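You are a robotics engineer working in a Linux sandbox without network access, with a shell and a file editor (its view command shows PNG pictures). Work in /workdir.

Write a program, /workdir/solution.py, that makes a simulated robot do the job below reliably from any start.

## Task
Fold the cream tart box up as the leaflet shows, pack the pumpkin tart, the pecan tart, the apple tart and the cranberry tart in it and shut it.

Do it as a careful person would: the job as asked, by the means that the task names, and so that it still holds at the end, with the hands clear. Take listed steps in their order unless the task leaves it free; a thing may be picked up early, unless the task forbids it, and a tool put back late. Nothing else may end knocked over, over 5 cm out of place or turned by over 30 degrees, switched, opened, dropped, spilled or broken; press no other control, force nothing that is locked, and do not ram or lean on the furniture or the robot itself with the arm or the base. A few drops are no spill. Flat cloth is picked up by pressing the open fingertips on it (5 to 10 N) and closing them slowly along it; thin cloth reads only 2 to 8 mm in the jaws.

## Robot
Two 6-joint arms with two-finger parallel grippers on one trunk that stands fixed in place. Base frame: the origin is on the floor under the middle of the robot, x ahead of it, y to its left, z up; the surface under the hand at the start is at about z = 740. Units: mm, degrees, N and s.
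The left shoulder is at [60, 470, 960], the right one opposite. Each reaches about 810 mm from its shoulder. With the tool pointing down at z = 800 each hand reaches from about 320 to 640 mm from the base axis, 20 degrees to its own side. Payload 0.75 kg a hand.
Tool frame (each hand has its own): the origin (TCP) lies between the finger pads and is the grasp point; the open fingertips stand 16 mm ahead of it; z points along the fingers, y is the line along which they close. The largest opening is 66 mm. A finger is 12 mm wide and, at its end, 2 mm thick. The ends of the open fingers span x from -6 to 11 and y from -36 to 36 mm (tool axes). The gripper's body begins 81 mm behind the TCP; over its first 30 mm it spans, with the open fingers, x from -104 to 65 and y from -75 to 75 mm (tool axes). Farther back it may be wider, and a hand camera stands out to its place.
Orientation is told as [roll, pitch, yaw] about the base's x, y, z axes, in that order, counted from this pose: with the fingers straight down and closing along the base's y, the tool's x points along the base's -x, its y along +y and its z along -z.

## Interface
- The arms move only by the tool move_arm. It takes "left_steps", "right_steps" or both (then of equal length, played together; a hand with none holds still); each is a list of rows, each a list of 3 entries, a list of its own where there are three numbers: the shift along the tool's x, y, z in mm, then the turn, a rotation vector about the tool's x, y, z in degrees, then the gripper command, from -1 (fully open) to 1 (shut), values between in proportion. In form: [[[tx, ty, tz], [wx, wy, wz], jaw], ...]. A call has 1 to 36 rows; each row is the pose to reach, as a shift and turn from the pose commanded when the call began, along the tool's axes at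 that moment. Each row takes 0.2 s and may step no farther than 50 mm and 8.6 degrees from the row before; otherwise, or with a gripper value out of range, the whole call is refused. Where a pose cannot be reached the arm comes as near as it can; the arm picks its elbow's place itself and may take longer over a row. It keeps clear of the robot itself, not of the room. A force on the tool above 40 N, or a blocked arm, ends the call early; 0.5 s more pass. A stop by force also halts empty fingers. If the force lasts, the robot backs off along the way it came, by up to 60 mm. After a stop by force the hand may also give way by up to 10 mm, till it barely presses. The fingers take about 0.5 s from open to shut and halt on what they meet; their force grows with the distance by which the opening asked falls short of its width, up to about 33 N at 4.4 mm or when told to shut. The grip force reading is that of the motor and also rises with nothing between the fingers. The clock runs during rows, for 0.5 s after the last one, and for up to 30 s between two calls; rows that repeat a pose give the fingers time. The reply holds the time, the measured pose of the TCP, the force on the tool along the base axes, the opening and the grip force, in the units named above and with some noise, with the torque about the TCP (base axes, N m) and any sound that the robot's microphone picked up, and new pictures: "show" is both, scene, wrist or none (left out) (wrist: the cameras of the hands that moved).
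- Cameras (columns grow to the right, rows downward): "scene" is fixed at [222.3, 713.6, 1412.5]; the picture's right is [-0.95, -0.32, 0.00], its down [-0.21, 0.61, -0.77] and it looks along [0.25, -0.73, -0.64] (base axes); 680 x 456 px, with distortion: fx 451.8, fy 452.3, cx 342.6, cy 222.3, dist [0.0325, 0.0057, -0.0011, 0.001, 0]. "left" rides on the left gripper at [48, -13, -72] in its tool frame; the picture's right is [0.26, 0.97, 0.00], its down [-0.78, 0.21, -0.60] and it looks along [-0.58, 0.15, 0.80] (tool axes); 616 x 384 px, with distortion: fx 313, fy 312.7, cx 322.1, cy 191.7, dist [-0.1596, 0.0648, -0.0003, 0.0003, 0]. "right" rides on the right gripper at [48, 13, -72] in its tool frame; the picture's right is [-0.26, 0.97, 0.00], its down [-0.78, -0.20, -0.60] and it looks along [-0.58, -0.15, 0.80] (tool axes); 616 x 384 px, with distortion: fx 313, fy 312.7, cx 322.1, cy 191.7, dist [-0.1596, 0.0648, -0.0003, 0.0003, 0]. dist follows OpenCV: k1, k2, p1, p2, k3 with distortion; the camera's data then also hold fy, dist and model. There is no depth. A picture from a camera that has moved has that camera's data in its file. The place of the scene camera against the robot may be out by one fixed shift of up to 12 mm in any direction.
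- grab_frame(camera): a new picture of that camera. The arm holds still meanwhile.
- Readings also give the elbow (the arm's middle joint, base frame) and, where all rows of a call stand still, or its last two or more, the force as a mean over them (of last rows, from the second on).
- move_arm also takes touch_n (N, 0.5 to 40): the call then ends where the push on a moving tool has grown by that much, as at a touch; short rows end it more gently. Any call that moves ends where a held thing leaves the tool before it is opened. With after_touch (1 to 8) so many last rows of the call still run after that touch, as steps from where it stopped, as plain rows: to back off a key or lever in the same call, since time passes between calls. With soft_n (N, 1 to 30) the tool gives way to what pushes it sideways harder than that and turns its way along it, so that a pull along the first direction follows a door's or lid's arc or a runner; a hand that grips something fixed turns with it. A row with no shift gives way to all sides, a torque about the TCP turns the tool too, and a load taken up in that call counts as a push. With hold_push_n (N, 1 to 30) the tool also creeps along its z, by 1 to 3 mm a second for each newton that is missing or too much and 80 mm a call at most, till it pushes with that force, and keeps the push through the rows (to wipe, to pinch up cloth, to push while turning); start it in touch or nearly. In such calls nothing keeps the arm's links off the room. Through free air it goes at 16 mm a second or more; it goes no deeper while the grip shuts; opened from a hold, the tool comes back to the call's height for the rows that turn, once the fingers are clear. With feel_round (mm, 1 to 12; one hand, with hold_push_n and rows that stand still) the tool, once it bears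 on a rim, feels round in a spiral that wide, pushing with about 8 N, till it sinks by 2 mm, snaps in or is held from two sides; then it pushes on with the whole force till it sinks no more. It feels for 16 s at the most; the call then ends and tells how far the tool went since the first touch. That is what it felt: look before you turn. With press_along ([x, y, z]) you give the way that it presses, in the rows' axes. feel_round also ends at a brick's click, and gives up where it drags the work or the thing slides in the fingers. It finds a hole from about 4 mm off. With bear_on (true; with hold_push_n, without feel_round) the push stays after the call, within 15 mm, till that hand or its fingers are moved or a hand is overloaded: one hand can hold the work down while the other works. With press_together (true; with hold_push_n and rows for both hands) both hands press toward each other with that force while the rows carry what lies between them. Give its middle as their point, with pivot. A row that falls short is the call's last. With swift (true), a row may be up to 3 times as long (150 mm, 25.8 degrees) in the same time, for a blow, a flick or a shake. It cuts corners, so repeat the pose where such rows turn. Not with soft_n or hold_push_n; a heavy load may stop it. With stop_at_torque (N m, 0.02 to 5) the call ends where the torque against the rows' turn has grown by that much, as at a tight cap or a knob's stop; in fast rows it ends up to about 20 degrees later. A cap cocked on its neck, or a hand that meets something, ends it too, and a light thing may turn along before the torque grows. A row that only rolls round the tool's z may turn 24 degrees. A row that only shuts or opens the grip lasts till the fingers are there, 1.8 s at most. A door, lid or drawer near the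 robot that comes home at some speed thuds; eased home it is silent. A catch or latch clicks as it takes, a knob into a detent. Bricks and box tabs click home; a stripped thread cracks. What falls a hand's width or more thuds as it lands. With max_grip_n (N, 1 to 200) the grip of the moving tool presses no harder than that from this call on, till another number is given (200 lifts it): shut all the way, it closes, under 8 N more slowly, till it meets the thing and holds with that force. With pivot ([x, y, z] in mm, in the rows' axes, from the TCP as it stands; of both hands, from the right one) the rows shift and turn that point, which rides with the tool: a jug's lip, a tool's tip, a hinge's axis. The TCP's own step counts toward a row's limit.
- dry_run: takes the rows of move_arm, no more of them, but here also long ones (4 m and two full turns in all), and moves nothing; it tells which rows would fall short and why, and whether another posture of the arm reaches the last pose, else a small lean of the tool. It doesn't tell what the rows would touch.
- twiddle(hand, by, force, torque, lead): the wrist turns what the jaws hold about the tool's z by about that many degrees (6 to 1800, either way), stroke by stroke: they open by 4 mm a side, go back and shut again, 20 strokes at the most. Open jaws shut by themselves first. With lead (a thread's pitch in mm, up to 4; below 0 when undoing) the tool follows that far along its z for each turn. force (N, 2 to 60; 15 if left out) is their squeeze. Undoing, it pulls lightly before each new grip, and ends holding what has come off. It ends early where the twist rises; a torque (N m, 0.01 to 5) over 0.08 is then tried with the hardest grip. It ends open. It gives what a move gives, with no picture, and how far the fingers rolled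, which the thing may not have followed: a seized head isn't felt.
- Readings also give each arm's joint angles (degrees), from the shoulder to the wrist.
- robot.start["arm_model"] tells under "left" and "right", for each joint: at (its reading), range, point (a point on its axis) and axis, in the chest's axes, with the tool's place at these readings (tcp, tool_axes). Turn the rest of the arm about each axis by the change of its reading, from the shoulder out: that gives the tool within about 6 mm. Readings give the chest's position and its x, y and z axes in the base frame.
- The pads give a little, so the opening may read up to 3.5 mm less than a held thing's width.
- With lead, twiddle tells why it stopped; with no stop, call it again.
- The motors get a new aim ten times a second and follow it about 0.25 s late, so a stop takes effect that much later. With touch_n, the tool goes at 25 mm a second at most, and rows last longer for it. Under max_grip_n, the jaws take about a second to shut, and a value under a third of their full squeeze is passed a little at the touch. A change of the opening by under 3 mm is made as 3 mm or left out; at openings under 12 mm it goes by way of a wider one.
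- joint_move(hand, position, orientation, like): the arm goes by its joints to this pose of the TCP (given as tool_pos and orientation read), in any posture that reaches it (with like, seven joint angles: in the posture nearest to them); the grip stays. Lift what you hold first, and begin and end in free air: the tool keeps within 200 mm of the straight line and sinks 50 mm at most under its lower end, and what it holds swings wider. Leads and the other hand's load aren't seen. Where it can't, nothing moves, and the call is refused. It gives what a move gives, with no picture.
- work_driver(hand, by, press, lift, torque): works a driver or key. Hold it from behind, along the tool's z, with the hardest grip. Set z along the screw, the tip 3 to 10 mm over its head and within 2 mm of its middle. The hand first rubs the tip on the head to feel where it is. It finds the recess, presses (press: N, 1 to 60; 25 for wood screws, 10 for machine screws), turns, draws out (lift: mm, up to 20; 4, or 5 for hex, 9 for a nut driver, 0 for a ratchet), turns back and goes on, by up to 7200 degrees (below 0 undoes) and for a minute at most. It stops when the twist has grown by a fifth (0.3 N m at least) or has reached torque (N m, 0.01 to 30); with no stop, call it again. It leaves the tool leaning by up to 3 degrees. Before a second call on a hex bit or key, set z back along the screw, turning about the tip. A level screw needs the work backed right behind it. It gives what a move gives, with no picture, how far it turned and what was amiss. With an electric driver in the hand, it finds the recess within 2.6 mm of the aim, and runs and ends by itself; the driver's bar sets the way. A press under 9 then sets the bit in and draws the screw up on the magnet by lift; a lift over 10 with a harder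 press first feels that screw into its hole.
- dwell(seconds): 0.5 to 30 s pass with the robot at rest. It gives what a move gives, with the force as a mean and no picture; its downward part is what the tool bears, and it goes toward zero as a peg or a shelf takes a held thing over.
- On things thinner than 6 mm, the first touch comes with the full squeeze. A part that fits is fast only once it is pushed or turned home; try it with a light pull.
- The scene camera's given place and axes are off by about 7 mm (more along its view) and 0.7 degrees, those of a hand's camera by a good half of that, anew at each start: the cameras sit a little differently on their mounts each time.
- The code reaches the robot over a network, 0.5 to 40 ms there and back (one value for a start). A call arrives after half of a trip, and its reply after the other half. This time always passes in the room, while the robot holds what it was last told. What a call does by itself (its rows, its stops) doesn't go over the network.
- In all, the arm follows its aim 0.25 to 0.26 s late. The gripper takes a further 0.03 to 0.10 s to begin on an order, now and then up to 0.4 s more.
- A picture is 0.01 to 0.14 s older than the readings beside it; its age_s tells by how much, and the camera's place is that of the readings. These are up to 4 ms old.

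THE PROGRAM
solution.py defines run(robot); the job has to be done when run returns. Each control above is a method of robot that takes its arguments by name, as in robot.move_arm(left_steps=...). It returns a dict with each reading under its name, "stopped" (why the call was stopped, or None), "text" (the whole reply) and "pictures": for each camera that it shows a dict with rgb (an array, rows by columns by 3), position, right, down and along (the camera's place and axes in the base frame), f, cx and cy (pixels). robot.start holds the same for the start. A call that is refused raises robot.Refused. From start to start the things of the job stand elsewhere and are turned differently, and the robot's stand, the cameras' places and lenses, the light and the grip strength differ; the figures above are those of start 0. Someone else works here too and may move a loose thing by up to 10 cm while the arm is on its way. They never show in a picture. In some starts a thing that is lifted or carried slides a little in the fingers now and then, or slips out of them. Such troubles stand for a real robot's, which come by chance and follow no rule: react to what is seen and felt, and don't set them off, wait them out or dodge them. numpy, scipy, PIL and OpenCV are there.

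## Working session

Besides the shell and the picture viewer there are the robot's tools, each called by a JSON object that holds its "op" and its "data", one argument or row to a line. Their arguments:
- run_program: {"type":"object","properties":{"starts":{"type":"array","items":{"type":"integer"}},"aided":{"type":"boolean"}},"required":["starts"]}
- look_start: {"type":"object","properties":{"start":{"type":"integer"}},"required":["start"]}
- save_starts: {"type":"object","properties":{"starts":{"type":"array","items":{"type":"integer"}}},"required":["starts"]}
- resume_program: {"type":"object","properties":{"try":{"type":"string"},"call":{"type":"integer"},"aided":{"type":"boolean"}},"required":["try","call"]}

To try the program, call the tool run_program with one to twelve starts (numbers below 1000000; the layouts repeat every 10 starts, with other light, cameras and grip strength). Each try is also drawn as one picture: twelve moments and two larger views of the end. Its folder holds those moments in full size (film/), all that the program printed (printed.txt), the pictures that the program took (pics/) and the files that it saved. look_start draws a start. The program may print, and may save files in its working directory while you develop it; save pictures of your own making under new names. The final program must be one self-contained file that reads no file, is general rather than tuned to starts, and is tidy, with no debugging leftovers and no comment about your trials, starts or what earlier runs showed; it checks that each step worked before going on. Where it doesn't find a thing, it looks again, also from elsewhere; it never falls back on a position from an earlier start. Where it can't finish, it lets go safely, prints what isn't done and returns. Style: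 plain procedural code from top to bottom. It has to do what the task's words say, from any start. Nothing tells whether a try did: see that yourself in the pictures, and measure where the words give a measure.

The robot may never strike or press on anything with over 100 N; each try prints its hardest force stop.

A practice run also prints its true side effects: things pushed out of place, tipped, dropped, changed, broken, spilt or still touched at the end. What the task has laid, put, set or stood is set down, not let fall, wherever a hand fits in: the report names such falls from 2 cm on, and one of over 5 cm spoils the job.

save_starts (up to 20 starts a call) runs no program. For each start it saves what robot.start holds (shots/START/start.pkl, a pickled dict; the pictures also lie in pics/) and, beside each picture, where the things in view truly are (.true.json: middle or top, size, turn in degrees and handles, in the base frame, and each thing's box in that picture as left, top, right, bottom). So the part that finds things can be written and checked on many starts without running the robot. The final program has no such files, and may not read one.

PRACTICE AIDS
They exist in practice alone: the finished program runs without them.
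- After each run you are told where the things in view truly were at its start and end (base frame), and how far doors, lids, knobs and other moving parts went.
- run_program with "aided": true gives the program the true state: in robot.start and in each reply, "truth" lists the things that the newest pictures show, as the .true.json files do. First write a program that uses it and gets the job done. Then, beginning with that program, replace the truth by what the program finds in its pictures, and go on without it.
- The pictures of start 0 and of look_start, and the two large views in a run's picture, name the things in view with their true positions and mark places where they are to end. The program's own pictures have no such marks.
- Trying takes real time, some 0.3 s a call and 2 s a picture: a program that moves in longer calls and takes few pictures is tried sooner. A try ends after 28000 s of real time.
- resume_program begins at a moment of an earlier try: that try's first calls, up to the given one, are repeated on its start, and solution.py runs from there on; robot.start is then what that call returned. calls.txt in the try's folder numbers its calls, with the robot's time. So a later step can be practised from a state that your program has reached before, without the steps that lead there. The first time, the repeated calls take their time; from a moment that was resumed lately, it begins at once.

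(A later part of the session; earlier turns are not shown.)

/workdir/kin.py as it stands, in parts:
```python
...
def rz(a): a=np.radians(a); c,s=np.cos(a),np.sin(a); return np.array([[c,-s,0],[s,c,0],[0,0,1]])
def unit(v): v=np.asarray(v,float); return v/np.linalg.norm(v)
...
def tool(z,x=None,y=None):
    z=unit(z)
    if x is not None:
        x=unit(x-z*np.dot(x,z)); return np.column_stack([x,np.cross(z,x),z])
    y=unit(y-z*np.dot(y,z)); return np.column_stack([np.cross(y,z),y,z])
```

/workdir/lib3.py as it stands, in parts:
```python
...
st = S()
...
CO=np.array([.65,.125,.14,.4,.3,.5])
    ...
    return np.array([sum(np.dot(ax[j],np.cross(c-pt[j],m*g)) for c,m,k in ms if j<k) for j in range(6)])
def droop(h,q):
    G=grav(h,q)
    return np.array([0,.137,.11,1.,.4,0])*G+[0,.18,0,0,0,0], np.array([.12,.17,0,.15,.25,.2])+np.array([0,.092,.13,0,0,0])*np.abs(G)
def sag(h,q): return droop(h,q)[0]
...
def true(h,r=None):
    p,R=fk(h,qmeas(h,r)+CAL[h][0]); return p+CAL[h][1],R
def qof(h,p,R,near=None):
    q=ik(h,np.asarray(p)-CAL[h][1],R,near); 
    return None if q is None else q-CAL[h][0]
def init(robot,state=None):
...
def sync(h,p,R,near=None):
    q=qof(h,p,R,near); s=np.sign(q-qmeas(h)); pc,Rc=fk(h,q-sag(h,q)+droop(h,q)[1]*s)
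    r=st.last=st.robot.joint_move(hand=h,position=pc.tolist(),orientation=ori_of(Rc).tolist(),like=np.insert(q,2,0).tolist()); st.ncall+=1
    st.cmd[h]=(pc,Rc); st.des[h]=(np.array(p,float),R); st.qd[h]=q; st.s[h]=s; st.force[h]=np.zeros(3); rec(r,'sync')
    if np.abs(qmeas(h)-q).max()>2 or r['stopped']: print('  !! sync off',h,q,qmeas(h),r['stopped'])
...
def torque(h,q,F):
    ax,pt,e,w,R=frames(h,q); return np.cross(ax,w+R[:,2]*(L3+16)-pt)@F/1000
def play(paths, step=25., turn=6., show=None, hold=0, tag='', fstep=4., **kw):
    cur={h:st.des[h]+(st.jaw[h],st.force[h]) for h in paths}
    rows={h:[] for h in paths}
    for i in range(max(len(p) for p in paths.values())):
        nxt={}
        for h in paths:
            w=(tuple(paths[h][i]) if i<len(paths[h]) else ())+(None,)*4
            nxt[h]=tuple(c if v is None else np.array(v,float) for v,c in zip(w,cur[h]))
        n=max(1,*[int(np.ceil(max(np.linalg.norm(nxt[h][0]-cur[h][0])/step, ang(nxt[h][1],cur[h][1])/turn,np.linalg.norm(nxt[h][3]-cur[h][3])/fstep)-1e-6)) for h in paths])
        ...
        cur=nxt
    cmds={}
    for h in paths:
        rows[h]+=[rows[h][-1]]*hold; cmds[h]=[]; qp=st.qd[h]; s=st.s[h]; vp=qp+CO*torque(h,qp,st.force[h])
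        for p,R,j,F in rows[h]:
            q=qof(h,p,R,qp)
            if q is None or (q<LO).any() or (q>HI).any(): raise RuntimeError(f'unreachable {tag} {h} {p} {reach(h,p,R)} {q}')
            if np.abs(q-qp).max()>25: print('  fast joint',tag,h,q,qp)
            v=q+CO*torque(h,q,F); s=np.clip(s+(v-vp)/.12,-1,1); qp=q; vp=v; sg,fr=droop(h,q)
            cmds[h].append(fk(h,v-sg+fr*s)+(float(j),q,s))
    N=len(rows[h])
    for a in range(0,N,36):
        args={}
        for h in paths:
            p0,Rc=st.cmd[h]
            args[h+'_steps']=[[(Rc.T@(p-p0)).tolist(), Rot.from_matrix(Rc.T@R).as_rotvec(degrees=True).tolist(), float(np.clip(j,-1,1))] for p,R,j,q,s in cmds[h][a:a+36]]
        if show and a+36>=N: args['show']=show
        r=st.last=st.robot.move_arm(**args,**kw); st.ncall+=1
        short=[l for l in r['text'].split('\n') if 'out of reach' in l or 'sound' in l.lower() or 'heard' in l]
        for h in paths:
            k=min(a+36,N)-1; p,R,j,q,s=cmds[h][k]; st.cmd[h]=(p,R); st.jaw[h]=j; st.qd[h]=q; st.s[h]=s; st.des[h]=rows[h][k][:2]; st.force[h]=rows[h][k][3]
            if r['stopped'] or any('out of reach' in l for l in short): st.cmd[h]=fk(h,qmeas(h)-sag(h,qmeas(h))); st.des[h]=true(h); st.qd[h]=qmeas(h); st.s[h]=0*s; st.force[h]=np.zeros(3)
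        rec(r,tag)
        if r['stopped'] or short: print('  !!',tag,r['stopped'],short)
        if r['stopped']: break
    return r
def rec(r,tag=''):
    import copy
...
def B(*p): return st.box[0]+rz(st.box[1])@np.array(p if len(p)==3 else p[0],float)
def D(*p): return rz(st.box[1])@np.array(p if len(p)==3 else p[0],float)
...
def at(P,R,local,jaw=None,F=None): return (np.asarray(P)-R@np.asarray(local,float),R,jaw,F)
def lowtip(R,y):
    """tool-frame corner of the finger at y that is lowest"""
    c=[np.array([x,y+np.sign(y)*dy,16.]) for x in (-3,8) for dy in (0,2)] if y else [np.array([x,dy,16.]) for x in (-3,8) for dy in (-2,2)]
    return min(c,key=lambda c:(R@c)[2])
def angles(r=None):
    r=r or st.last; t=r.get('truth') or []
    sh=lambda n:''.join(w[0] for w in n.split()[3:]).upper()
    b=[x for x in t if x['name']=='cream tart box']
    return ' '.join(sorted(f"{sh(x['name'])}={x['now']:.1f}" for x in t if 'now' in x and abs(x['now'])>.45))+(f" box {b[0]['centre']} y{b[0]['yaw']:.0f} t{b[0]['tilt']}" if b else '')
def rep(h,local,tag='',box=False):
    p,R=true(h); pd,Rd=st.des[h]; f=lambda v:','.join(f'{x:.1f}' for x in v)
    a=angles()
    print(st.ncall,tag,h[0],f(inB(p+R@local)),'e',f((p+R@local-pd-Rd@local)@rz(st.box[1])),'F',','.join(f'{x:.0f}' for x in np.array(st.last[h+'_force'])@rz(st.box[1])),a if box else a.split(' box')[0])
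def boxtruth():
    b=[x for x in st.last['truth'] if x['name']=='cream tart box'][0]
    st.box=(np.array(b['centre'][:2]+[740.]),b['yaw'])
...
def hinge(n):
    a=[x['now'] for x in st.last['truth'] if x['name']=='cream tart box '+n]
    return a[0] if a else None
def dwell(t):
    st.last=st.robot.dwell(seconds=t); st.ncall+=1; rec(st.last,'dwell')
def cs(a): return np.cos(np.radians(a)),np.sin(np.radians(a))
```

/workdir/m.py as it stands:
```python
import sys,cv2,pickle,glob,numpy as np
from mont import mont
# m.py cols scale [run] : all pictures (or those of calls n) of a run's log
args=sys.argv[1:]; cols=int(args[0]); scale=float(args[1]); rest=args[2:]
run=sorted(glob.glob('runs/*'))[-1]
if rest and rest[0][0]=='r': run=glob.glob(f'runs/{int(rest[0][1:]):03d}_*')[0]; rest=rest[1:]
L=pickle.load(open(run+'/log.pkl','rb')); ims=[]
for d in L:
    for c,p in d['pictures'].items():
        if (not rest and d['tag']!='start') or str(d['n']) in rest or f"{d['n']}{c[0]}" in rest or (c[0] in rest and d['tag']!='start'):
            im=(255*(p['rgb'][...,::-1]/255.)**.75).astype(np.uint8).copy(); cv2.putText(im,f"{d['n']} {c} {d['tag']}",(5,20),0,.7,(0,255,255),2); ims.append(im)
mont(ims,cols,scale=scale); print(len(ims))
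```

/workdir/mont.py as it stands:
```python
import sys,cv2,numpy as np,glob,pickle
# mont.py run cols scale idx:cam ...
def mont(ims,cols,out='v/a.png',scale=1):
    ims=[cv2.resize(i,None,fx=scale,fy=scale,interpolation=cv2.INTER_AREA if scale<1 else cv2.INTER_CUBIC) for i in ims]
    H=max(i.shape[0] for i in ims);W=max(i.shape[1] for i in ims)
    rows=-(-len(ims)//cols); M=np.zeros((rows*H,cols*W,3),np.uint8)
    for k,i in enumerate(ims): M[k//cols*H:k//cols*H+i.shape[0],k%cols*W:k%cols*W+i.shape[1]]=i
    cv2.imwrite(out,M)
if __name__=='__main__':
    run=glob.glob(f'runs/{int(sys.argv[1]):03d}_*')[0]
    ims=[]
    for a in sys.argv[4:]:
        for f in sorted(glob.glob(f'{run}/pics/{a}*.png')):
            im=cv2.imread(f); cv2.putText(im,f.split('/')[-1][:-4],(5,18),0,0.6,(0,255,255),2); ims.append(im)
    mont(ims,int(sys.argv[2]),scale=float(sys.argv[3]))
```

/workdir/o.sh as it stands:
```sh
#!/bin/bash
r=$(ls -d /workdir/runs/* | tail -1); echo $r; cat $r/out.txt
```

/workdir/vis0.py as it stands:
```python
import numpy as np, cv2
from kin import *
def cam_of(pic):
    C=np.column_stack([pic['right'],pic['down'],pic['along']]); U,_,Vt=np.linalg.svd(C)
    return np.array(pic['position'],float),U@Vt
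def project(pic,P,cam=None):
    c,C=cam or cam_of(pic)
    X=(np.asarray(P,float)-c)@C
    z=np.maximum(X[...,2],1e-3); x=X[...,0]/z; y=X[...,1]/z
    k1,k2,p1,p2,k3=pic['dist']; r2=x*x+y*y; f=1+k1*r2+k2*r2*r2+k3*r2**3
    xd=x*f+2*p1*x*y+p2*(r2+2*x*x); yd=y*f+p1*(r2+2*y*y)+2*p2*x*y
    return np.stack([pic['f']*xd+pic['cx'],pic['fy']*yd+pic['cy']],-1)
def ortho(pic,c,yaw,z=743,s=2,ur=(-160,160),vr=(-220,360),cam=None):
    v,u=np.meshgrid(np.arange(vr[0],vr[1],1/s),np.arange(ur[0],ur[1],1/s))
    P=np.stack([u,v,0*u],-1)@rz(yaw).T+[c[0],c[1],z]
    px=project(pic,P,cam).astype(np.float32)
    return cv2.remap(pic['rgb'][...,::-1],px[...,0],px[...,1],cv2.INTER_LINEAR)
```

```bash
cd /workdir; ./o.sh | cut -c1-130; python3 m.py 2 1
```

```text
/workdir/runs/022_start0
4 hold r 40.1,0.7,2.9 e 0.1,0.7,-0.1 F 1,1,12 
[ 21.9  42.2  95.5  73.2  39.4 150.2]
6 down l 108.7,146.5,-1.6 e 0.7,0.5,-1.6 F -0,0,5 
7 push l 109.3,139.0,-1.2 e 1.3,0.5,-1.2 F -1,6,1 
8 lift l 103.1,130.5,5.8 e -4.9,-8.0,1.8 F 3,-2,-3 RBE=0.5
9 off l 108.3,144.3,3.8 e 0.3,-0.7,-1.2 F 3,-3,-3 RBE=0.5
10 down l 109.1,145.2,-1.3 e 1.1,0.2,-1.3 F 2,-1,5 RBE=0.5
11 wedge l 109.7,141.9,-1.5 e 1.7,3.4,-1.5 F -3,6,6 RBE=0.5
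12 wedge l 109.9,140.6,-2.1 e 1.9,4.6,-2.1 F -4,9,11 RBE=0.5
13 wedge l 112.0,137.7,-1.7 e 4.0,5.7,-1.7 F -4,9,7 
14 wedge l 114.8,135.4,-1.7 e 6.8,9.4,-1.7 F -2,10,7 
16 down l 107.8,147.2,-0.5 e -0.2,1.2,-0.5 F -3,2,6 
17 push l 103.9,135.6,-1.2 e -4.1,-2.9,-1.2 F -1,4,1 
18 lift l 102.9,130.2,7.2 e -5.1,-8.3,3.2 F 3,-2,-3 
19 off l 107.9,144.3,5.0 e -0.1,-0.7,0.0 F 4,-3,-3 
20 down l 107.2,146.0,-1.3 e -0.8,1.0,-1.3 F 1,-0,6 
21 wedge l 108.7,141.8,-2.1 e 0.7,3.3,-2.1 F -4,6,7 
22 wedge l 107.5,136.3,-2.0 e -0.5,0.3,-2.0 F -2,8,7 
23 wedge l 108.8,135.2,-1.3 e 0.8,3.2,-1.3 F -4,8,6 
24 wedge l 112.9,132.5,-1.5 e 4.9,6.5,-1.5 F -4,9,7 
26 down l 107.3,146.4,0.9 e -0.7,0.4,0.9 F -4,4,8 
27 push l 103.2,132.5,-0.3 e -4.8,-6.0,-0.3 F -2,3,1 
28 lift l 103.6,131.0,6.1 e -4.4,-7.5,2.1 F 4,-1,-4 
29 off l 108.0,144.6,6.2 e 0.0,-0.4,1.2 F 3,-2,-2 
30 down l 107.2,145.2,0.3 e -0.8,0.2,0.3 F -2,3,10 
31 wedge l 108.4,139.3,-1.5 e 0.4,0.8,-1.5 F -3,3,3 
32 wedge l 107.3,135.7,-1.3 e -0.7,-0.3,-1.3 F -2,5,4 
33 wedge l 107.2,132.4,-1.4 e -0.8,0.4,-1.4 F -4,7,6 
34 wedge l 111.2,130.9,-1.6 e 3.2,4.9,-1.6 F -3,10,8 
36 in l 113.4,130.0,-1.1 e 5.4,8.0,-1.1 F -4,7,3  box [428.0, 18.0, 741.0] y10 t0
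2
```

```bash
cd /workdir; cat > solution.py <<'E'
import sys; sys.path.insert(0,'/workdir')
from lib3 import *
@guard
def run(robot):
    init(robot); T=np.array([-3,0,16.])
    Rl=lambda:tool(D(0,-.5,-.85),x=D(0,1,0)); hl=lowtip(Rl(),0); hl[1]=0
    sync('left',*at(B(10,45,60),Rl(),hl)[:2])
    play({'left':[at(B(10,45,12),Rl(),hl,-.6)]},hold=1)
    play({'left':[at(B(10,45,3),Rl(),hl),at(B(10,45,3),Rl(),hl,None,[0,0,-6])]},step=4,hold=1); rep('left',hl,'hold')
    st.box=(np.array([388,19,740.]),0)
    play({'left':[at(B(10,45,3),Rl(),hl)]},step=6,turn=2,hold=2); rep('left',hl,'drag',True)
    boxtruth()
    play({'left':[at(B(10,45,3),Rl(),hl,None,[0,0,-12])]}); rep('left',hl,'hold',True); boxtruth()
    h='right'; V=-45; th=32
    R=tool(D(cs(th)[1],0,-cs(th)[0]),y=D(-1,0,0)); c=np.array([2.5,33,16.]); print(qof(h,*at(B(-140,V,0),R,c)[:2]))
    sync(h,*at(B(-142,V,50),R,c)[:2])
    play({h:[at(B(-140,V,5),R,c),at(B(-138,V,-12),R,c),at(B(-124,V,-12),R,c)]},step=8,hold=1,show='both'); rep(h,c,'under',True)
    P=lambda r,a:B(-81.5-r*cs(a)[0]-1.5*cs(a)[1],V,1.5+r*cs(a)[1]-1.5*cs(a)[0])
    play({h:[at(B(-123,V,2),R,c)]},step=5); rep(h,c,'up')
    for top in (15,30,45,60,90,105,120,135):
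        path=[at(P(38,a),R,c) for a in range(0,top+1,15)]
        play({h:path[1:]},step=8,hold=2,show='both' if top==90 else None); rep(h,c,f'over {top}')
        play({h:path[::-1][:-1]+[at(P(44,-8),R,c)]},step=8,hold=1); rep(h,c,f'back')
        dwell(5); rep(h,c,'dwell',True)
E
```

```text
(no output)
```

{"op": "run_program", "data": {
  "starts": [0],
  "aided": true
}}

```text
start 0: the program ran to its end; ended at 109 s after 32 calls; force stops 1, the hardest at 45 N; side effects: tart box is still touched; picture: runs/023_start0/film.png
truly, at the start (base frame, mm): cream tart box middle [425.0, 19.0, 741.0], turned 13.0 degrees; pumpkin tart middle [360.0, -273.0, 762.0], turned -77.0 degrees; cream tart box inside top [424.0, 21.0, 743.0], turned 13.0 degrees; pecan tart middle [379.0, -356.0, 762.0], turned -37.0 degrees; apple tart middle [454.0, -252.0, 762.0], turned 3.0 degrees; cranberry tart middle [472.0, -335.0, 762.0], turned 43.0 degrees; cream tart box left side middle [321.0, -5.0, 741.0], turned to 0.0 degrees (shut 90.0, open 0.0); cream tart box left front ear middle [345.0, -110.0, 741.0], turned to -0.0 degrees (shut 90.0, open 0.0); cream tart box left back ear middle [296.0, 99.0, 741.0], turned to 0.0 degrees (shut 90.0, open 0.0); cream tart box front wall middle [449.0, -85.0, 741.0], turned to -0.0 degrees (shut 90.0, open 0.0); cream tart box back wall middle [400.0, 124.0, 741.0], turned to -0.0 degrees (shut 90.0, open 0.0); cream tart box wall top middle [456.0, -113.0, 741.0], turned to -0.0 degrees (shut 90.0, open 0.0); cream tart box inner wall middle [463.0, -141.0, 741.0], turned to -0.0 degrees (shut 90.0, open 0.0); cream tart box left lid wing middle [282.0, 204.0, 741.0], turned to 0.0 degrees (shut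 90.0, open 0.0); serving board middle [416.0, -304.0, 746.0], turned -77.0 degrees; cream tart box right side middle [529.0, 44.0, 741.0], turned to -0.0 degrees (shut 90.0, open 0.0)
truly, at the end (base frame, mm): cream tart box middle [419.0, 26.0, 742.0], turned 16.0 degrees; pumpkin tart middle [360.0, -273.0, 762.0], turned -77.0 degrees; cream tart box inside top [419.0, 28.0, 743.0], turned 16.0 degrees; pecan tart middle [379.0, -356.0, 762.0], turned -37.0 degrees; apple tart middle [454.0, -252.0, 762.0], turned 3.0 degrees; cranberry tart middle [472.0, -335.0, 762.0], turned 43.0 degrees; cream tart box left side middle [316.0, -3.0, 741.0], turned to -0.0 degrees (shut 90.0, open 0.0); cream tart box back wall middle [390.0, 129.0, 741.0], turned to -0.0 degrees (shut 90.0, open 0.0); cream tart box left front ear middle [345.0, -106.0, 742.0], turned to 0.7 degrees (shut 90.0, open 0.0); cream tart box right side middle [523.0, 55.0, 742.0], turned to 0.0 degrees (shut 90.0, open 0.0); cream tart box left back ear middle [288.0, 100.0, 742.0], turned to 0.0 degrees (shut 90.0, open 0.0); cream tart box right back ear middle [494.0, 158.0, 742.0], turned to 0.0 degrees (shut 90.0, open 0.0); cream tart box front wall middle [448.0, -77.0, 742.0], turned to 0.0 degrees (shut 90.0, open 0.0); cream tart box wall top middle [456.0, -105.0, 742.0], turned to 0.0 degrees (shut 90.0, open 0.0); cream tart box lid middle [363.0, 227.0, 741.0], turned to 0.0 degrees (shut 90.0, open 0.0); cream tart box inner wall middle [464.0, -133.0, 742.0], turned to 0.0 degrees (shut 90.0, open 0.0)
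truly, parts that move: cream tart box left side turns from 90 (shut) to 0 (open) degrees: 0 at the start, -0.1 to 0 on the way, -0 at the end; cream tart box left front ear turns from 90 (shut) to 0 (open) degrees: -0 at the start, -0 to 0.7 on the way, 0.7 at the end; cream tart box left back ear turns from 90 (shut) to 0 (open) degrees: 0 at the start, 0 to 0 on the way, 0 at the end; cream tart box front wall turns from 90 (shut) to 0 (open) degrees: -0 at the start, -0 to -0 on the way, 0 at the end; cream tart box back wall turns from 90 (shut) to 0 (open) degrees: -0 at the start, -0.1 to -0 on the way, -0 at the end; cream tart box wall top turns from 90 (shut) to 0 (open) degrees: -0 at the start, -0 to -0 on the way, 0 at the end; cream tart box inner wall turns from 90 (shut) to 0 (open) degrees: -0 at the start, -0 to -0 on the way, 0 at the end; cream tart box left lid wing turns from 90 (shut) to 0 (open) degrees: 0 at the start, 0 to 0 on the way, 0 at the end
```

```bash
cd /workdir; ./o.sh | cut -c1-130; python3 m.py 2 .9
```

```text
/workdir/runs/023_start0
3 hold l 10.7,47.2,1.8 e 0.7,2.2,-1.2 F -2,3,8 
4 drag l 10.3,47.4,2.9 e 0.3,2.4,-0.1 F 2,-2,-3  box [408.0, 21.0, 741.0] y12 t0
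5 hold l 4.5,43.9,2.7 e -5.5,-1.1,-0.3 F 1,-2,4  box [411.0, 20.0, 741.0] y13 t0
[ 69.5  36.5 102.3 -52.5  36.3   5.1]
  !!  stopped in row 11 (right hand): the force on the tool passed its limit at 45 N (the readings are from after the stop); the c
7 under r -138.7,-43.2,0.8 e 0.0,-0.0,0.0 F 0,1,0  box [411.0, 20.0, 741.0] y13 t0
8 up r -133.7,-41.9,0.8 e -10.7,3.1,-1.2 F -9,-6,10 
9 over 15 r -119.8,-47.5,7.4 e -1.2,-2.5,-2.5 F 1,1,-2 
10 back r -120.0,-47.3,2.7 e 4.8,-2.3,8.8 F -5,-6,23 LFE=0.7
11 dwell r -119.7,-47.7,2.3 e 5.1,-2.7,8.4 F -5,-5,22 LFE=0.7 box [418.0, 24.0, 742.0] y16 t0
12 over 30 r -115.8,-48.5,17.8 e -0.7,-3.5,-1.4 F 1,2,-3 LFE=0.7
13 back r -120.8,-46.8,1.7 e 4.1,-1.8,7.8 F -5,-5,20 LFE=0.7
14 dwell r -121.0,-47.0,1.3 e 3.8,-2.0,7.4 F -3,-4,19 LFE=0.7 box [419.0, 25.0, 742.0] y16 t0
15 over 45 r -111.0,-47.6,24.5 e -1.6,-2.6,-2.9 F 0,1,-3 LFE=0.7
16 back r -121.6,-48.7,0.6 e 3.3,-3.7,6.7 F -6,-8,20 LFE=0.7
17 dwell r -122.2,-48.7,0.3 e 2.6,-3.7,6.4 F -5,-8,21 LFE=0.7 box [419.0, 25.0, 742.0] y16 t0
18 over 60 r -103.0,-46.4,31.3 e -1.2,-1.4,-2.4 F -0,-0,-2 LFE=0.7
19 back r -122.8,-47.2,0.1 e 2.1,-2.2,6.2 F -6,-6,20 LFE=0.7
20 dwell r -122.4,-47.3,0.3 e 2.5,-2.3,6.4 F -6,-7,22 LFE=0.7 box [419.0, 25.0, 742.0] y16 t0
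21 over 90 r -84.7,-47.0,37.1 e -1.7,-2.0,-2.4 F -2,-3,1 LFE=0.7
22 back r -122.4,-48.7,0.2 e 2.5,-3.7,6.3 F -6,-8,20 LFE=0.7
23 dwell r -122.6,-47.7,0.3 e 2.2,-2.7,6.4 F -5,-6,20 LFE=0.7 box [419.0, 25.0, 742.0] y16 t0
24 over 105 r -74.7,-47.3,34.2 e -1.6,-2.3,-4.4 F -3,-3,1 LFE=0.7
25 back r -122.4,-47.1,0.7 e 2.5,-2.1,6.8 F -5,-6,19 LFE=0.7
26 dwell r -123.1,-46.7,0.4 e 1.8,-1.7,6.6 F -5,-6,20 LFE=0.7 box [419.0, 25.0, 742.0] y16 t0
27 over 120 r -65.6,-49.1,30.9 e -1.8,-4.1,-4.3 F -2,-2,1 LFE=0.7
28 back r -120.3,-47.4,0.3 e 4.6,-2.4,6.4 F -4,-6,19 LFE=0.7
29 dwell r -120.9,-47.2,0.3 e 4.0,-2.2,6.4 F -5,-7,20 LFE=0.7 box [419.0, 26.0, 742.0] y16 t0
30 over 135 r -57.6,-47.5,24.9 e -1.9,-2.5,-4.5 F -3,-3,2 LFE=0.7
31 back r -122.3,-47.8,0.3 e 2.5,-2.8,6.4 F -5,-5,20 LFE=0.7
32 dwell r -122.2,-47.7,0.9 e 2.7,-2.7,7.0 F -3,-5,19 LFE=0.7 box [419.0, 26.0, 742.0] y16 t0
4
```

```bash
cd /workdir; python3 - <<'E'
s=open('lib3.py').read()
s=s.replace("def droop(h,q):","def droop(h,q,tau=0):").replace("*np.abs(G)","*np.abs(G-tau)")
s=s.replace("v=q+CO*torque(h,q,F); s=np.clip(s+(v-vp)/.12,-1,1); qp=q; vp=v; sg,fr=droop(h,q)","tau=torque(h,q,F); v=q+CO*tau; s=np.clip(s+(v-vp)/.12,-1,1); qp=q; vp=v; sg,fr=droop(h,q,tau)")
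s=s.replace("        if r['stopped']: break","        if r['stopped']:\n            if 'touch_n' not in kw: raise RuntimeError('stopped')\n            break")
s+='''def want(ok,msg=''):
    if not ok: raise RuntimeError('failed '+msg)
'''
open('lib3.py','w').write(s)
s=open('solution.py').read()
a=s.index("    play({'left':[at(B(10,45,3),Rl(),hl),"); b=s.index("    h='right'")
s=s[:a]+'''    play({'left':[at(B(10,45,3),Rl(),hl),at(B(10,45,3),Rl(),hl,None,[0,0,-12])]},step=4,hold=1); rep('left',hl,'hold')
    st.box=(np.array([385,19,740.]),0)
    play({'left':[at(B(10,45,3),Rl(),hl)]},step=6,turn=2,hold=2); rep('left',hl,'drag',True)
    boxtruth(); want(st.box[0][0]<396)
'''+s[b:]
open('solution.py','w').write(s)
E
```

```text
(no output)
```

{"op": "run_program", "data": {
  "starts": [0],
  "aided": true
}}

```text
start 0: the program ran to its end; ended at 8 s after 4 calls; force stops 0; side effects: tart box is still touched; picture: runs/024_start0/film.png
truly, at the start (base frame, mm): cream tart box middle [425.0, 19.0, 741.0], turned 13.0 degrees; pumpkin tart middle [360.0, -273.0, 762.0], turned -77.0 degrees; cream tart box inside top [424.0, 21.0, 743.0], turned 13.0 degrees; pecan tart middle [379.0, -356.0, 762.0], turned -37.0 degrees; apple tart middle [454.0, -252.0, 762.0], turned 3.0 degrees; cranberry tart middle [472.0, -335.0, 762.0], turned 43.0 degrees; cream tart box left side middle [321.0, -5.0, 741.0], turned to 0.0 degrees (shut 90.0, open 0.0); cream tart box left front ear middle [345.0, -110.0, 741.0], turned to -0.0 degrees (shut 90.0, open 0.0); cream tart box left back ear middle [296.0, 99.0, 741.0], turned to 0.0 degrees (shut 90.0, open 0.0); cream tart box front wall middle [449.0, -85.0, 741.0], turned to -0.0 degrees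 (shut 90.0, open 0.0); cream tart box back wall middle [400.0, 124.0, 741.0], turned to -0.0 degrees (shut 90.0, open 0.0); cream tart box wall top middle [456.0, -113.0, 741.0], turned to -0.0 degrees (shut 90.0, open 0.0); cream tart box inner wall middle [463.0, -141.0, 741.0], turned to -0.0 degrees (shut 90.0, open 0.0); cream tart box left lid wing middle [282.0, 204.0, 741.0], turned to 0.0 degrees (shut 90.0, open 0.0); serving board middle [416.0, -304.0, 746.0], turned -77.0 degrees; cream tart box right side middle [529.0, 44.0, 741.0], turned to -0.0 degrees (shut 90.0, open 0.0)
truly, at the end (base frame, mm): cream tart box middle [403.0, 25.0, 741.0], turned 12.0 degrees; pumpkin tart middle [360.0, -273.0, 762.0], turned -77.0 degrees; cream tart box inside top [403.0, 26.0, 743.0], turned 12.0 degrees; pecan tart middle [379.0, -356.0, 762.0], turned -37.0 degrees; apple tart middle [454.0, -252.0, 762.0], turned 3.0 degrees; cranberry tart middle [472.0, -335.0, 762.0], turned 43.0 degrees; cream tart box back wall middle [382.0, 130.0, 742.0], turned to 0.0 degrees (shut 90.0, open 0.0); cream tart box right side middle [508.0, 46.0, 742.0], turned to 0.0 degrees (shut 90.0, open 0.0); cream tart box right back ear middle [486.0, 151.0, 742.0], turned to 0.0 degrees (shut 90.0, open 0.0); cream tart box left side middle [298.0, 3.0, 742.0], turned to 0.0 degrees (shut 90.0, open 0.0); cream tart box left back ear middle [277.0, 108.0, 742.0], turned to 0.0 degrees (shut 90.0, open 0.0); cream tart box front wall middle [424.0, -80.0, 742.0], turned to 0.0 degrees (shut 90.0, open 0.0); cream tart box lid middle [361.0, 230.0, 741.0], turned to -0.0 degrees (shut 90.0, open 0.0); cream tart box wall top middle [430.0, -109.0, 742.0], turned to -0.0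 degrees (shut 90.0, open 0.0); cream tart box right front ear middle [529.0, -59.0, 742.0], turned to 0.0 degrees (shut 90.0, open 0.0); cream tart box right lid wing middle [455.0, 252.0, 742.0], turned to 0.0 degrees (shut 90.0, open 0.0)
truly, parts that move: cream tart box left side turns from 90 (shut) to 0 (open) degrees: 0 at the start, 0 to 0 on the way, 0 at the end; cream tart box left front ear turns from 90 (shut) to 0 (open) degrees: -0 at the start, -0 to -0 on the way, -0 at the end; cream tart box left back ear turns from 90 (shut) to 0 (open) degrees: 0 at the start, 0 to 0 on the way, 0 at the end; cream tart box front wall turns from 90 (shut) to 0 (open) degrees: -0 at the start, -0 to -0 on the way, 0 at the end; cream tart box back wall turns from 90 (shut) to 0 (open) degrees: -0 at the start, -0 to -0 on the way, 0 at the end; cream tart box wall top turns from 90 (shut) to 0 (open) degrees: -0 at the start, -0 to -0 on the way, -0 at the end; cream tart box inner wall turns from 90 (shut) to 0 (open) degrees: -0 at the start, -0 to -0 on the way, -0 at the end; cream tart box left lid wing turns from 90 (shut) to 0 (open) degrees: 0 at the start, 0 to 0 on the way, 0 at the end
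```

```bash
cd /workdir; ./o.sh | cut -c1-130; python3 m.py 2 .9
```

```text
/workdir/runs/024_start0
3 hold l 11.1,46.1,2.0 e 1.1,1.1,-1.0 F 1,-2,6 
4 drag l 16.8,49.6,2.9 e 6.8,4.6,-0.1 F 4,-2,3  box [403.0, 25.0, 741.0] y12 t0
Traceback (most recent call last):
  File "/workdir/lib3.py", line 125, in run
    try: f(robot)
         ~^^^^^^^
  File "solution.py", line 12, in run
    boxtruth(); want(st.box[0][0]<396)
                ~~~~^^^^^^^^^^^^^^^^^^
  File "/workdir/lib3.py", line 137, in want
    if not ok: raise RuntimeError('failed '+msg)
               ^^^^^^^^^^^^^^^^^^^^^^^^^^^^^^^^^
RuntimeError: failed Traceback (most recent call last):
  File "/workdir/m.py", line 12, in <module>
    mont(ims,cols,scale=scale); print(len(ims))
    ~~~~^^^^^^^^^^^^^^^^^^^^^^
  File "/workdir/mont.py", line 5, in mont
    H=max(i.shape[0] for i in ims);W=max(i.shape[1] for i in ims)
ValueError: max() iterable argument is empty
```

```bash
cd /workdir; cat > solution.py <<'E'
import sys; sys.path.insert(0,'/workdir')
from lib3 import *
def bx(): return np.array([x for x in st.last['truth'] if x['name']=='cream tart box'][0]['centre'])
@guard
def run(robot):
    init(robot); h='left'
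    for name,R,jaw,F,step in (('tiltY closed',tool(D(0,-.5,-.85),x=D(0,1,0)),1,10,6),('tiltY closed fast',tool(D(0,-.5,-.85),x=D(0,1,0)),1,10,20),('tiltY closed hard',tool(D(0,-.5,-.85),x=D(0,1,0)),1,20,6),('vert closed',tool(D(0,0,-1),x=D(0,1,0)),1,10,6),('tiltX open',tool(D(0,-.5,-.85),y=D(0,1,0)),-1,10,6),('vert open',tool(D(0,0,-1),x=D(0,1,0)),-1,10,6)):
        boxtruth(); c=lowtip(R,0) if jaw>0 else min(lowtip(R,33),lowtip(R,-33),key=lambda c:(R@c)[2]+.01)
        if name=='vert open': c=np.array([0,0,16.])
        sync(h,*at(B(0,60,40),R,c)[:2]); 
        play({h:[at(B(0,60,12),R,c,jaw),at(B(0,60,3),R,c)]},step=8,hold=1)
        dn=(R.T@[0,0,-1.]).tolist(); z=[0,0,0]
        r=st.last=robot.move_arm(left_steps=[[z,z,jaw]]*8,hold_push_n=F,press_along=dn); print(r['text'].split('\n')[0][:300] if name=='tiltY closed' else '',r['left_force'])
        for sg in (1,-1):
            b0=bx(); p0=true(h)[0]; d=R.T@np.array([sg*30.,sg*20,0]); n=int(36/step+.99)
            r=st.last=robot.move_arm(left_steps=[[(d*k/n).tolist(),z,jaw] for k in range(1,n+1)],hold_push_n=F,press_along=dn)
            print(name,'finger',true(h)[0]-p0,'box',bx()-b0,'F',r['left_force'],angles().split('box')[1])
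        if name=='tiltY closed': print([l for l in r['text'].split('\n') if not l.startswith(('left_','right_','chest'))])
        st.last=robot.move_arm(left_steps=[[(R.T@[0,0,k*20.]).tolist(),z,jaw] for k in (1,2,3)]); st.jaw[h]=jaw
E
```

```text
(no output)
```

{"op": "run_program", "data": {
  "starts": [0],
  "aided": true
}}

```text
start 0: the program ran to its end; ended at 59 s after 36 calls; force stops 0; side effects: none; picture: runs/025_start0/film.png
truly, at the start (base frame, mm): cream tart box middle [425.0, 19.0, 741.0], turned 13.0 degrees; pumpkin tart middle [360.0, -273.0, 762.0], turned -77.0 degrees; cream tart box inside top [424.0, 21.0, 743.0], turned 13.0 degrees; pecan tart middle [379.0, -356.0, 762.0], turned -37.0 degrees; apple tart middle [454.0, -252.0, 762.0], turned 3.0 degrees; cranberry tart middle [472.0, -335.0, 762.0], turned 43.0 degrees; cream tart box left side middle [321.0, -5.0, 741.0], turned to 0.0 degrees (shut 90.0, open 0.0); cream tart box left front ear middle [345.0, -110.0, 741.0], turned to -0.0 degrees (shut 90.0, open 0.0); cream tart box left back ear middle [296.0, 99.0, 741.0], turned to 0.0 degrees (shut 90.0, open 0.0); cream tart box front wall middle [449.0, -85.0, 741.0], turned to -0.0 degrees (shut 90.0, open 0.0); cream tart box back wall middle [400.0, 124.0, 741.0], turned to -0.0 degrees (shut 90.0, open 0.0); cream tart box wall top middle [456.0, -113.0, 741.0], turned to -0.0 degrees (shut 90.0, open 0.0); cream tart box inner wall middle [463.0, -141.0, 741.0], turned to -0.0 degrees (shut 90.0, open 0.0); cream tart box left lid wing middle [282.0, 204.0, 741.0], turned to 0.0 degrees (shut 90.0, open 0.0); serving board middle [416.0, -304.0, 746.0], turned -77.0 degrees; cream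 tart box right side middle [529.0, 44.0, 741.0], turned to -0.0 degrees (shut 90.0, open 0.0)
truly, at the end (base frame, mm): cream tart box middle [485.0, 34.0, 742.0], turned 13.0 degrees; pumpkin tart middle [360.0, -273.0, 762.0], turned -77.0 degrees; cream tart box inside top [485.0, 36.0, 743.0], turned 13.0 degrees; pecan tart middle [379.0, -356.0, 762.0], turned -37.0 degrees; apple tart middle [454.0, -252.0, 762.0], turned 3.0 degrees; cranberry tart middle [472.0, -335.0, 762.0], turned 43.0 degrees; cream tart box back wall middle [462.0, 139.0, 741.0], turned to -0.0 degrees (shut 90.0, open 0.0); cream tart box left back ear middle [357.0, 115.0, 742.0], turned to 0.0 degrees (shut 90.0, open 0.0); cream tart box left side middle [381.0, 11.0, 742.0], turned to 0.0 degrees (shut 90.0, open 0.0); cream tart box right back ear middle [566.0, 162.0, 742.0], turned to 0.0 degrees (shut 90.0, open 0.0); cream tart box right side middle [590.0, 58.0, 742.0], turned to 0.0 degrees (shut 90.0, open 0.0); cream tart box lid middle [439.0, 238.0, 741.0], turned to 0.0 degrees (shut 90.0, open 0.0); cream tart box front wall middle [509.0, -71.0, 742.0], turned to 0.0 degrees (shut 90.0, open 0.0); cream tart box left lid wing middle [344.0, 220.0, 742.0], turned to 0.0 degrees (shut 90.0, open 0.0); cream tart box right lid wing middle [533.0, 263.0, 742.0], turned to 0.0 degrees (shut 90.0, open 0.0); cream tart box left front ear middle [404.0, -94.0, 742.0], turned to 0.0 degrees (shut 90.0, open 0.0)
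truly, parts that move: cream tart box left side turns from 90 (shut) to 0 (open) degrees: 0 at the start, 0 to 0 on the way, 0 at the end; cream tart box left front ear turns from 90 (shut) to 0 (open) degrees: -0 at the start, -0 to -0 on the way, 0 at the end; cream tart box left back ear turns from 90 (shut) to 0 (open) degrees: 0 at the start, 0 to 0 on the way, 0 at the end; cream tart box front wall turns from 90 (shut) to 0 (open) degrees: -0 at the start, -0 to 0.2 on the way, 0 at the end; cream tart box back wall turns from 90 (shut) to 0 (open) degrees: -0 at the start, -0 to -0 on the way, -0 at the end; cream tart box wall top turns from 90 (shut) to 0 (open) degrees: -0 at the start, -0 to -0 on the way, 0 at the end; cream tart box inner wall turns from 90 (shut) to 0 (open) degrees: -0 at the start, -0 to -0 on the way, -0 at the end; cream tart box left lid wing turns from 90 (shut) to 0 (open) degrees: 0 at the start, 0 to 0 on the way, 0 at the end
```

```bash
cd /workdir; ./o.sh | cut -c1-500
```

```text
/workdir/runs/025_start0
time_s: 6.6 [-3.8, 3.7, 10.2]
tiltY closed finger [19.4  4.7 -0.5] box [18.  4.  0.] F [-6.4, -0.3, 9.8]  [445.0, 21.0, 741.0] y13 t0
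tiltY closed finger [-2.8  1.2 -0. ] box [-2.  1.  0.] F [6.6, -1.5, 8.4]  [443.0, 22.0, 741.0] y13 t0
['time_s: 10.1', "left joints allow a turn about the tool's z of: [90.0, -250.0]"]
 [-5.3, 4.9, 10.1]
tiltY closed fast finger [22.7  7.2 -0.2] box [19.  6.  0.] F [-6.2, 0.4, 8.5]  [458.0, 25.0, 741.0] y13 t0
tiltY closed fast finger [-3.6  1.2 -0.1] box [-2.  0.  0.] F [5.9, -0.6, 11.2]  [456.0, 25.0, 741.0] y13 t0
 [-8.2, 7.1, 20.4]
tiltY closed hard finger [14.1 -3.2 -0.3] box [13. -3.  0.] F [-9.9, 0.9, 17.8]  [469.0, 16.0, 741.0] y13 t0
tiltY closed hard finger [-0.2  0.6  0.6] box [1. 0. 0.] F [7.6, -5.3, 15.1]  [470.0, 16.0, 741.0] y13 t0
 [-1.7, 2.2, 9.5]
vert closed finger [17.9  0.6  0.2] box [16.  1.  0.] F [-8.2, 2.2, 9.8]  [476.0, 24.0, 741.0] y12 t0
vert closed finger [-5.   3.7 -0.6] box [-3.  2.  0.] F [10.0, -5.0, 10.8]  [473.0, 26.0, 741.0] y13 t0
 [-5.3, 3.7, 10.7]
tiltX open finger [19.6  3.9 -0.4] box [18.  3.  0.] F [-6.4, 1.0, 10.6]  [487.0, 29.0, 741.0] y13 t0
tiltX open finger [-2.8  2.3  0.4] box [-1.  1.  0.] F [8.7, -3.0, 8.9]  [486.0, 30.0, 741.0] y13 t0
 [-4.1, 4.1, 10.5]
vert open finger [18.6 -0.7  0.6] box [16. -1.  0.] F [-8.7, 1.9, 10.0]  [494.0, 30.0, 741.0] y12 t0
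vert open finger [-4.8  4.2  0.9] box [-3.  3.  0.] F [8.9, -4.3, 10.9]  [491.0, 33.0, 741.0] y13 t0
```

```bash
cd /workdir; python3 - <<'E'
s=open('lib3.py').read()
s=s.replace("fstep=4., **kw):","fstep=4., press=None, **kw):")
s=s.replace("        if show and a+36>=N:","        if press: args.update(hold_push_n=press,press_along=(Rc.T@[0,0,-1.]).tolist())\n        if show and a+36>=N:")
s+='''
def resync(h,d=(0,0,0)): sync(h,st.des[h][0]+d,st.des[h][1],st.qd[h])
def drag(h,Rb,pt,goal,yaw,N=5,jaw=-1):
    """Rb: tool axes in box frame"""
    for it in range(4):
        boxtruth(); R=lambda:rz(st.box[1])@Rb; c=lowtip(R(),0); c[1]=0
        if np.linalg.norm(st.box[0][:2]-goal)<3 and abs(st.box[1]-yaw)<1.5: break
        w=at(B(*pt,40),R(),c,jaw)
        if it==0: sync(h,*w[:2])
        play({h:[w,at(B(*pt,12),R(),c,jaw)]}); play({h:[at(B(*pt,3),R(),c)]},step=5,hold=6,press=N)
        p0=B(*pt,3); st.box=(np.array([*goal,740.]),yaw); F=unit(B(*pt,3)-p0)*N*.8
        play({h:[(None,None,None,F),at(B(*pt,3),R(),c,None,F)]},step=6,turn=2,hold=1,press=N); rep(h,c,'drag',True)
        play({h:[(None,None,None,[0,0,0]),at(B(*pt,40),R(),c)]}); resync(h); rep(h,c,'up',True)
    boxtruth()
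'''
open('lib3.py','w').write(s)
E
cat > solution.py <<'E'
import sys; sys.path.insert(0,'/workdir')
from lib3 import *
@guard
def run(robot):
    init(robot)
    Rb=tool([0,-.5,-.85],x=np.array([0,1.,0]))
    drag('left',Rb,(0,60),(388,19),0); want(st.box[0][0]<396)
    Rl=rz(st.box[1])@Rb; hl=lowtip(Rl,0); hl[1]=0
    play({'left':[at(B(0,45,12),Rl,hl)]},hold=1)
    play({'left':[at(B(0,45,3),Rl,hl),at(B(0,45,3),Rl,hl,None,[0,0,-14])]},step=4,hold=1); rep('left',hl,'hold',True); boxtruth()
    h='right'; V=-45; th=32
    R=tool(D(cs(th)[1],0,-cs(th)[0]),y=D(-1,0,0)); c=np.array([2.5,33,16.]); print(qof(h,*at(B(-140,V,0),R,c)[:2]))
    sync(h,*at(B(-142,V,50),R,c)[:2])
    play({h:[at(B(-140,V,5),R,c),at(B(-138,V,-12),R,c),at(B(-124,V,-12),R,c)]},step=8,hold=1,show='both'); rep(h,c,'under',True)
    P=lambda r,a:B(-81.5-r*cs(a)[0]-1.5*cs(a)[1],V,1.5+r*cs(a)[1]-1.5*cs(a)[0])
    play({h:[at(B(-123,V,2),R,c)]},step=5); rep(h,c,'up'); want(hinge('left side')>2)
    for top in (15,30,45,60,90,105,120,135):
        path=[at(P(38,a),R,c) for a in range(0,top+1,15)]
        play({h:path[1:]},step=8,hold=2,show='both' if top==90 else None); rep(h,c,f'over {top}')
        play({h:path[::-1][:-1]+[at(P(44,-8),R,c)]},step=8,hold=1); rep(h,c,f'back')
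        if top in (90,120): dwell(10); rep(h,c,'dwell',True)
E
```

```text
(no output)
```

{"op": "run_program", "data": {
  "starts": [0],
  "aided": true
}}

```text
start 0: the program ran to its end; ended at 33 s after 21 calls; force stops 0; side effects: none; picture: runs/026_start0/film.png
truly, at the start (base frame, mm): cream tart box middle [425.0, 19.0, 741.0], turned 13.0 degrees; pumpkin tart middle [360.0, -273.0, 762.0], turned -77.0 degrees; cream tart box inside top [424.0, 21.0, 743.0], turned 13.0 degrees; pecan tart middle [379.0, -356.0, 762.0], turned -37.0 degrees; apple tart middle [454.0, -252.0, 762.0], turned 3.0 degrees; cranberry tart middle [472.0, -335.0, 762.0], turned 43.0 degrees; cream tart box left side middle [321.0, -5.0, 741.0], turned to 0.0 degrees (shut 90.0, open 0.0); cream tart box left front ear middle [345.0, -110.0, 741.0], turned to -0.0 degrees (shut 90.0, open 0.0); cream tart box left back ear middle [296.0, 99.0, 741.0], turned to 0.0 degrees (shut 90.0, open 0.0); cream tart box front wall middle [449.0, -85.0, 741.0], turned to -0.0 degrees (shut 90.0, open 0.0); cream tart box back wall middle [400.0, 124.0, 741.0], turned to -0.0 degrees (shut 90.0, open 0.0); cream tart box wall top middle [456.0, -113.0, 741.0], turned to -0.0 degrees (shut 90.0, open 0.0); cream tart box inner wall middle [463.0, -141.0, 741.0], turned to -0.0 degrees (shut 90.0, open 0.0); cream tart box left lid wing middle [282.0, 204.0, 741.0], turned to 0.0 degrees (shut 90.0, open 0.0); serving board middle [416.0, -304.0, 746.0], turned -77.0 degrees; cream tart box right side middle [529.0, 44.0, 741.0], turned to -0.0 degrees (shut 90.0, open 0.0)
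truly, at the end (base frame, mm): cream tart box middle [400.0, 17.0, 742.0], turned 9.0 degrees; pumpkin tart middle [360.0, -273.0, 762.0], turned -77.0 degrees; cream tart box inside top [400.0, 19.0, 743.0], turned 9.0 degrees; pecan tart middle [379.0, -356.0, 762.0], turned -37.0 degrees; apple tart middle [454.0, -252.0, 762.0], turned 3.0 degrees; cranberry tart middle [472.0, -335.0, 762.0], turned 43.0 degrees; cream tart box back wall middle [383.0, 123.0, 742.0], turned to -0.0 degrees (shut 90.0, open 0.0); cream tart box left back ear middle [277.0, 105.0, 742.0], turned to 0.0 degrees (shut 90.0, open 0.0); cream tart box right back ear middle [488.0, 140.0, 742.0], turned to 0.0 degrees (shut 90.0, open 0.0); cream tart box left side middle [294.0, 0.0, 742.0], turned to 0.0 degrees (shut 90.0, open 0.0); cream tart box right side middle [506.0, 35.0, 742.0], turned to 0.0 degrees (shut 90.0, open 0.0); cream tart box lid middle [366.0, 224.0, 741.0], turned to 0.0 degrees (shut 90.0, open 0.0); cream tart box front wall middle [417.0, -89.0, 742.0], turned to 0.0 degrees (shut 90.0, open 0.0); cream tart box left lid wing middle [270.0, 211.0, 742.0], turned to 0.0 degrees (shut 90.0, open 0.0); cream tart box right lid wing middle [461.0, 243.0, 742.0], turned to 0.0 degrees (shut 90.0, open 0.0); cream tart box wall top middle [422.0, -117.0, 742.0], turned to 0.0 degrees (shut 90.0, open 0.0)
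truly, parts that move: cream tart box left side turns from 90 (shut) to 0 (open) degrees: 0 at the start, 0 to 0 on the way, 0 at the end; cream tart box left front ear turns from 90 (shut) to 0 (open) degrees: -0 at the start, -0 to -0 on the way, 0 at the end; cream tart box left back ear turns from 90 (shut) to 0 (open) degrees: 0 at the start, 0 to 0 on the way, 0 at the end; cream tart box front wall turns from 90 (shut) to 0 (open) degrees: -0 at the start, -0 to -0 on the way, 0 at the end; cream tart box back wall turns from 90 (shut) to 0 (open) degrees: -0 at the start, -0 to -0 on the way, -0 at the end; cream tart box wall top turns from 90 (shut) to 0 (open) degrees: -0 at the start, -0 to -0 on the way, 0 at the end; cream tart box inner wall turns from 90 (shut) to 0 (open) degrees: -0 at the start, -0 to -0 on the way, -0 at the end; cream tart box left lid wing turns from 90 (shut) to 0 (open) degrees: 0 at the start, 0 to 0 on the way, 0 at the end
```

```bash
cd /workdir; ./o.sh | cut -c1-130; python3 m.py 2 .9
```

```text
/workdir/runs/026_start0
4 drag l 3.4,52.2,3.0 e 3.4,-7.8,-0.0 F 2,-1,5  box [409.0, 17.0, 741.0] y13 t0
6 up l -0.0,60.5,39.2 e -0.0,0.5,-0.8 F 0,-1,-2  box [408.0, 19.0, 742.0] y12 t0
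9 drag l -3.3,55.1,2.4 e -3.3,-4.9,-0.6 F -1,1,6  box [402.0, 15.0, 741.0] y11 t0
11 up l -0.1,60.0,39.3 e -0.1,0.0,-0.7 F 3,-3,-2  box [402.0, 15.0, 742.0] y11 t0
14 drag l -0.0,60.0,2.3 e -0.0,-0.0,-0.7 F -2,1,5  box [400.0, 18.0, 741.0] y10 t0
16 up l 0.8,60.6,39.6 e 0.8,0.6,-0.4 F 4,-4,-4  box [400.0, 18.0, 742.0] y10 t0
19 drag l 0.3,58.6,3.0 e 0.3,-1.4,0.0 F -2,1,6  box [400.0, 17.0, 741.0] y9 t0
21 up l -0.4,60.0,39.8 e -0.4,-0.0,-0.2 F 3,-3,-3  box [400.0, 17.0, 742.0] y9 t0
Traceback (most recent call last):
  File "/workdir/lib3.py", line 126, in run
    try: f(robot)
         ~^^^^^^^
  File "solution.py", line 7, in run
    drag('left',Rb,(0,60),(388,19),0); want(st.box[0][0]<396)
                                       ~~~~^^^^^^^^^^^^^^^^^^
  File "/workdir/lib3.py", line 138, in want
    if not ok: raise RuntimeError('failed '+msg)
               ^^^^^^^^^^^^^^^^^^^^^^^^^^^^^^^^^
RuntimeError: failed Traceback (most recent call last):
  File "/workdir/m.py", line 12, in <module>
    mont(ims,cols,scale=scale); print(len(ims))
    ~~~~^^^^^^^^^^^^^^^^^^^^^^
  File "/workdir/mont.py", line 5, in mont
    H=max(i.shape[0] for i in ims);W=max(i.shape[1] for i in ims)
ValueError: max() iterable argument is empty
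```

```bash
cd /workdir; cat > q.py <<'E'
import pickle
from lib3 import *
from mont import mont
from scipy.optimize import least_squares
xa=[176,200,188,236,182,161,158,224,182,185]; C=[]
for s in range(10):
    C.append(pickle.load(open(f'shots/{s}/start.pkl','rb'))['pictures']['scene']['position'])
C=np.array(C); print(C.T)
f=lambda p:C[:,0]+(p[0]-C[:,0])*(C[:,2]-740)/(C[:,2]-p[1])-xa
r=least_squares(f,[180,830]); print(r.x,r.fun)
mont([pickle.load(open(f'shots/{s}/start.pkl','rb'))['pictures']['scene']['rgb'][...,::-1] for s in (5,6,8,15)],2)
E
python3 q.py
```

```text
[[  222.3   139.9   130.   -331.    325.9   465.3   759.2  -526.9   320.9     8.8]
 [  713.6   453.1   540.2   556.4   696.1  -595.3  -603.3   578.6  -166.1 -1090.5]
 [ 1412.5  1603.6  1514.   1820.   1438.7  1363.4  1327.2  2088.6  1717.6  2107.8]]
[191.9 787. ] [ 13.6  -5.1   7.9 -20.3   0.2   8.6 -15.5  -6.2   3.4  13.4]
```

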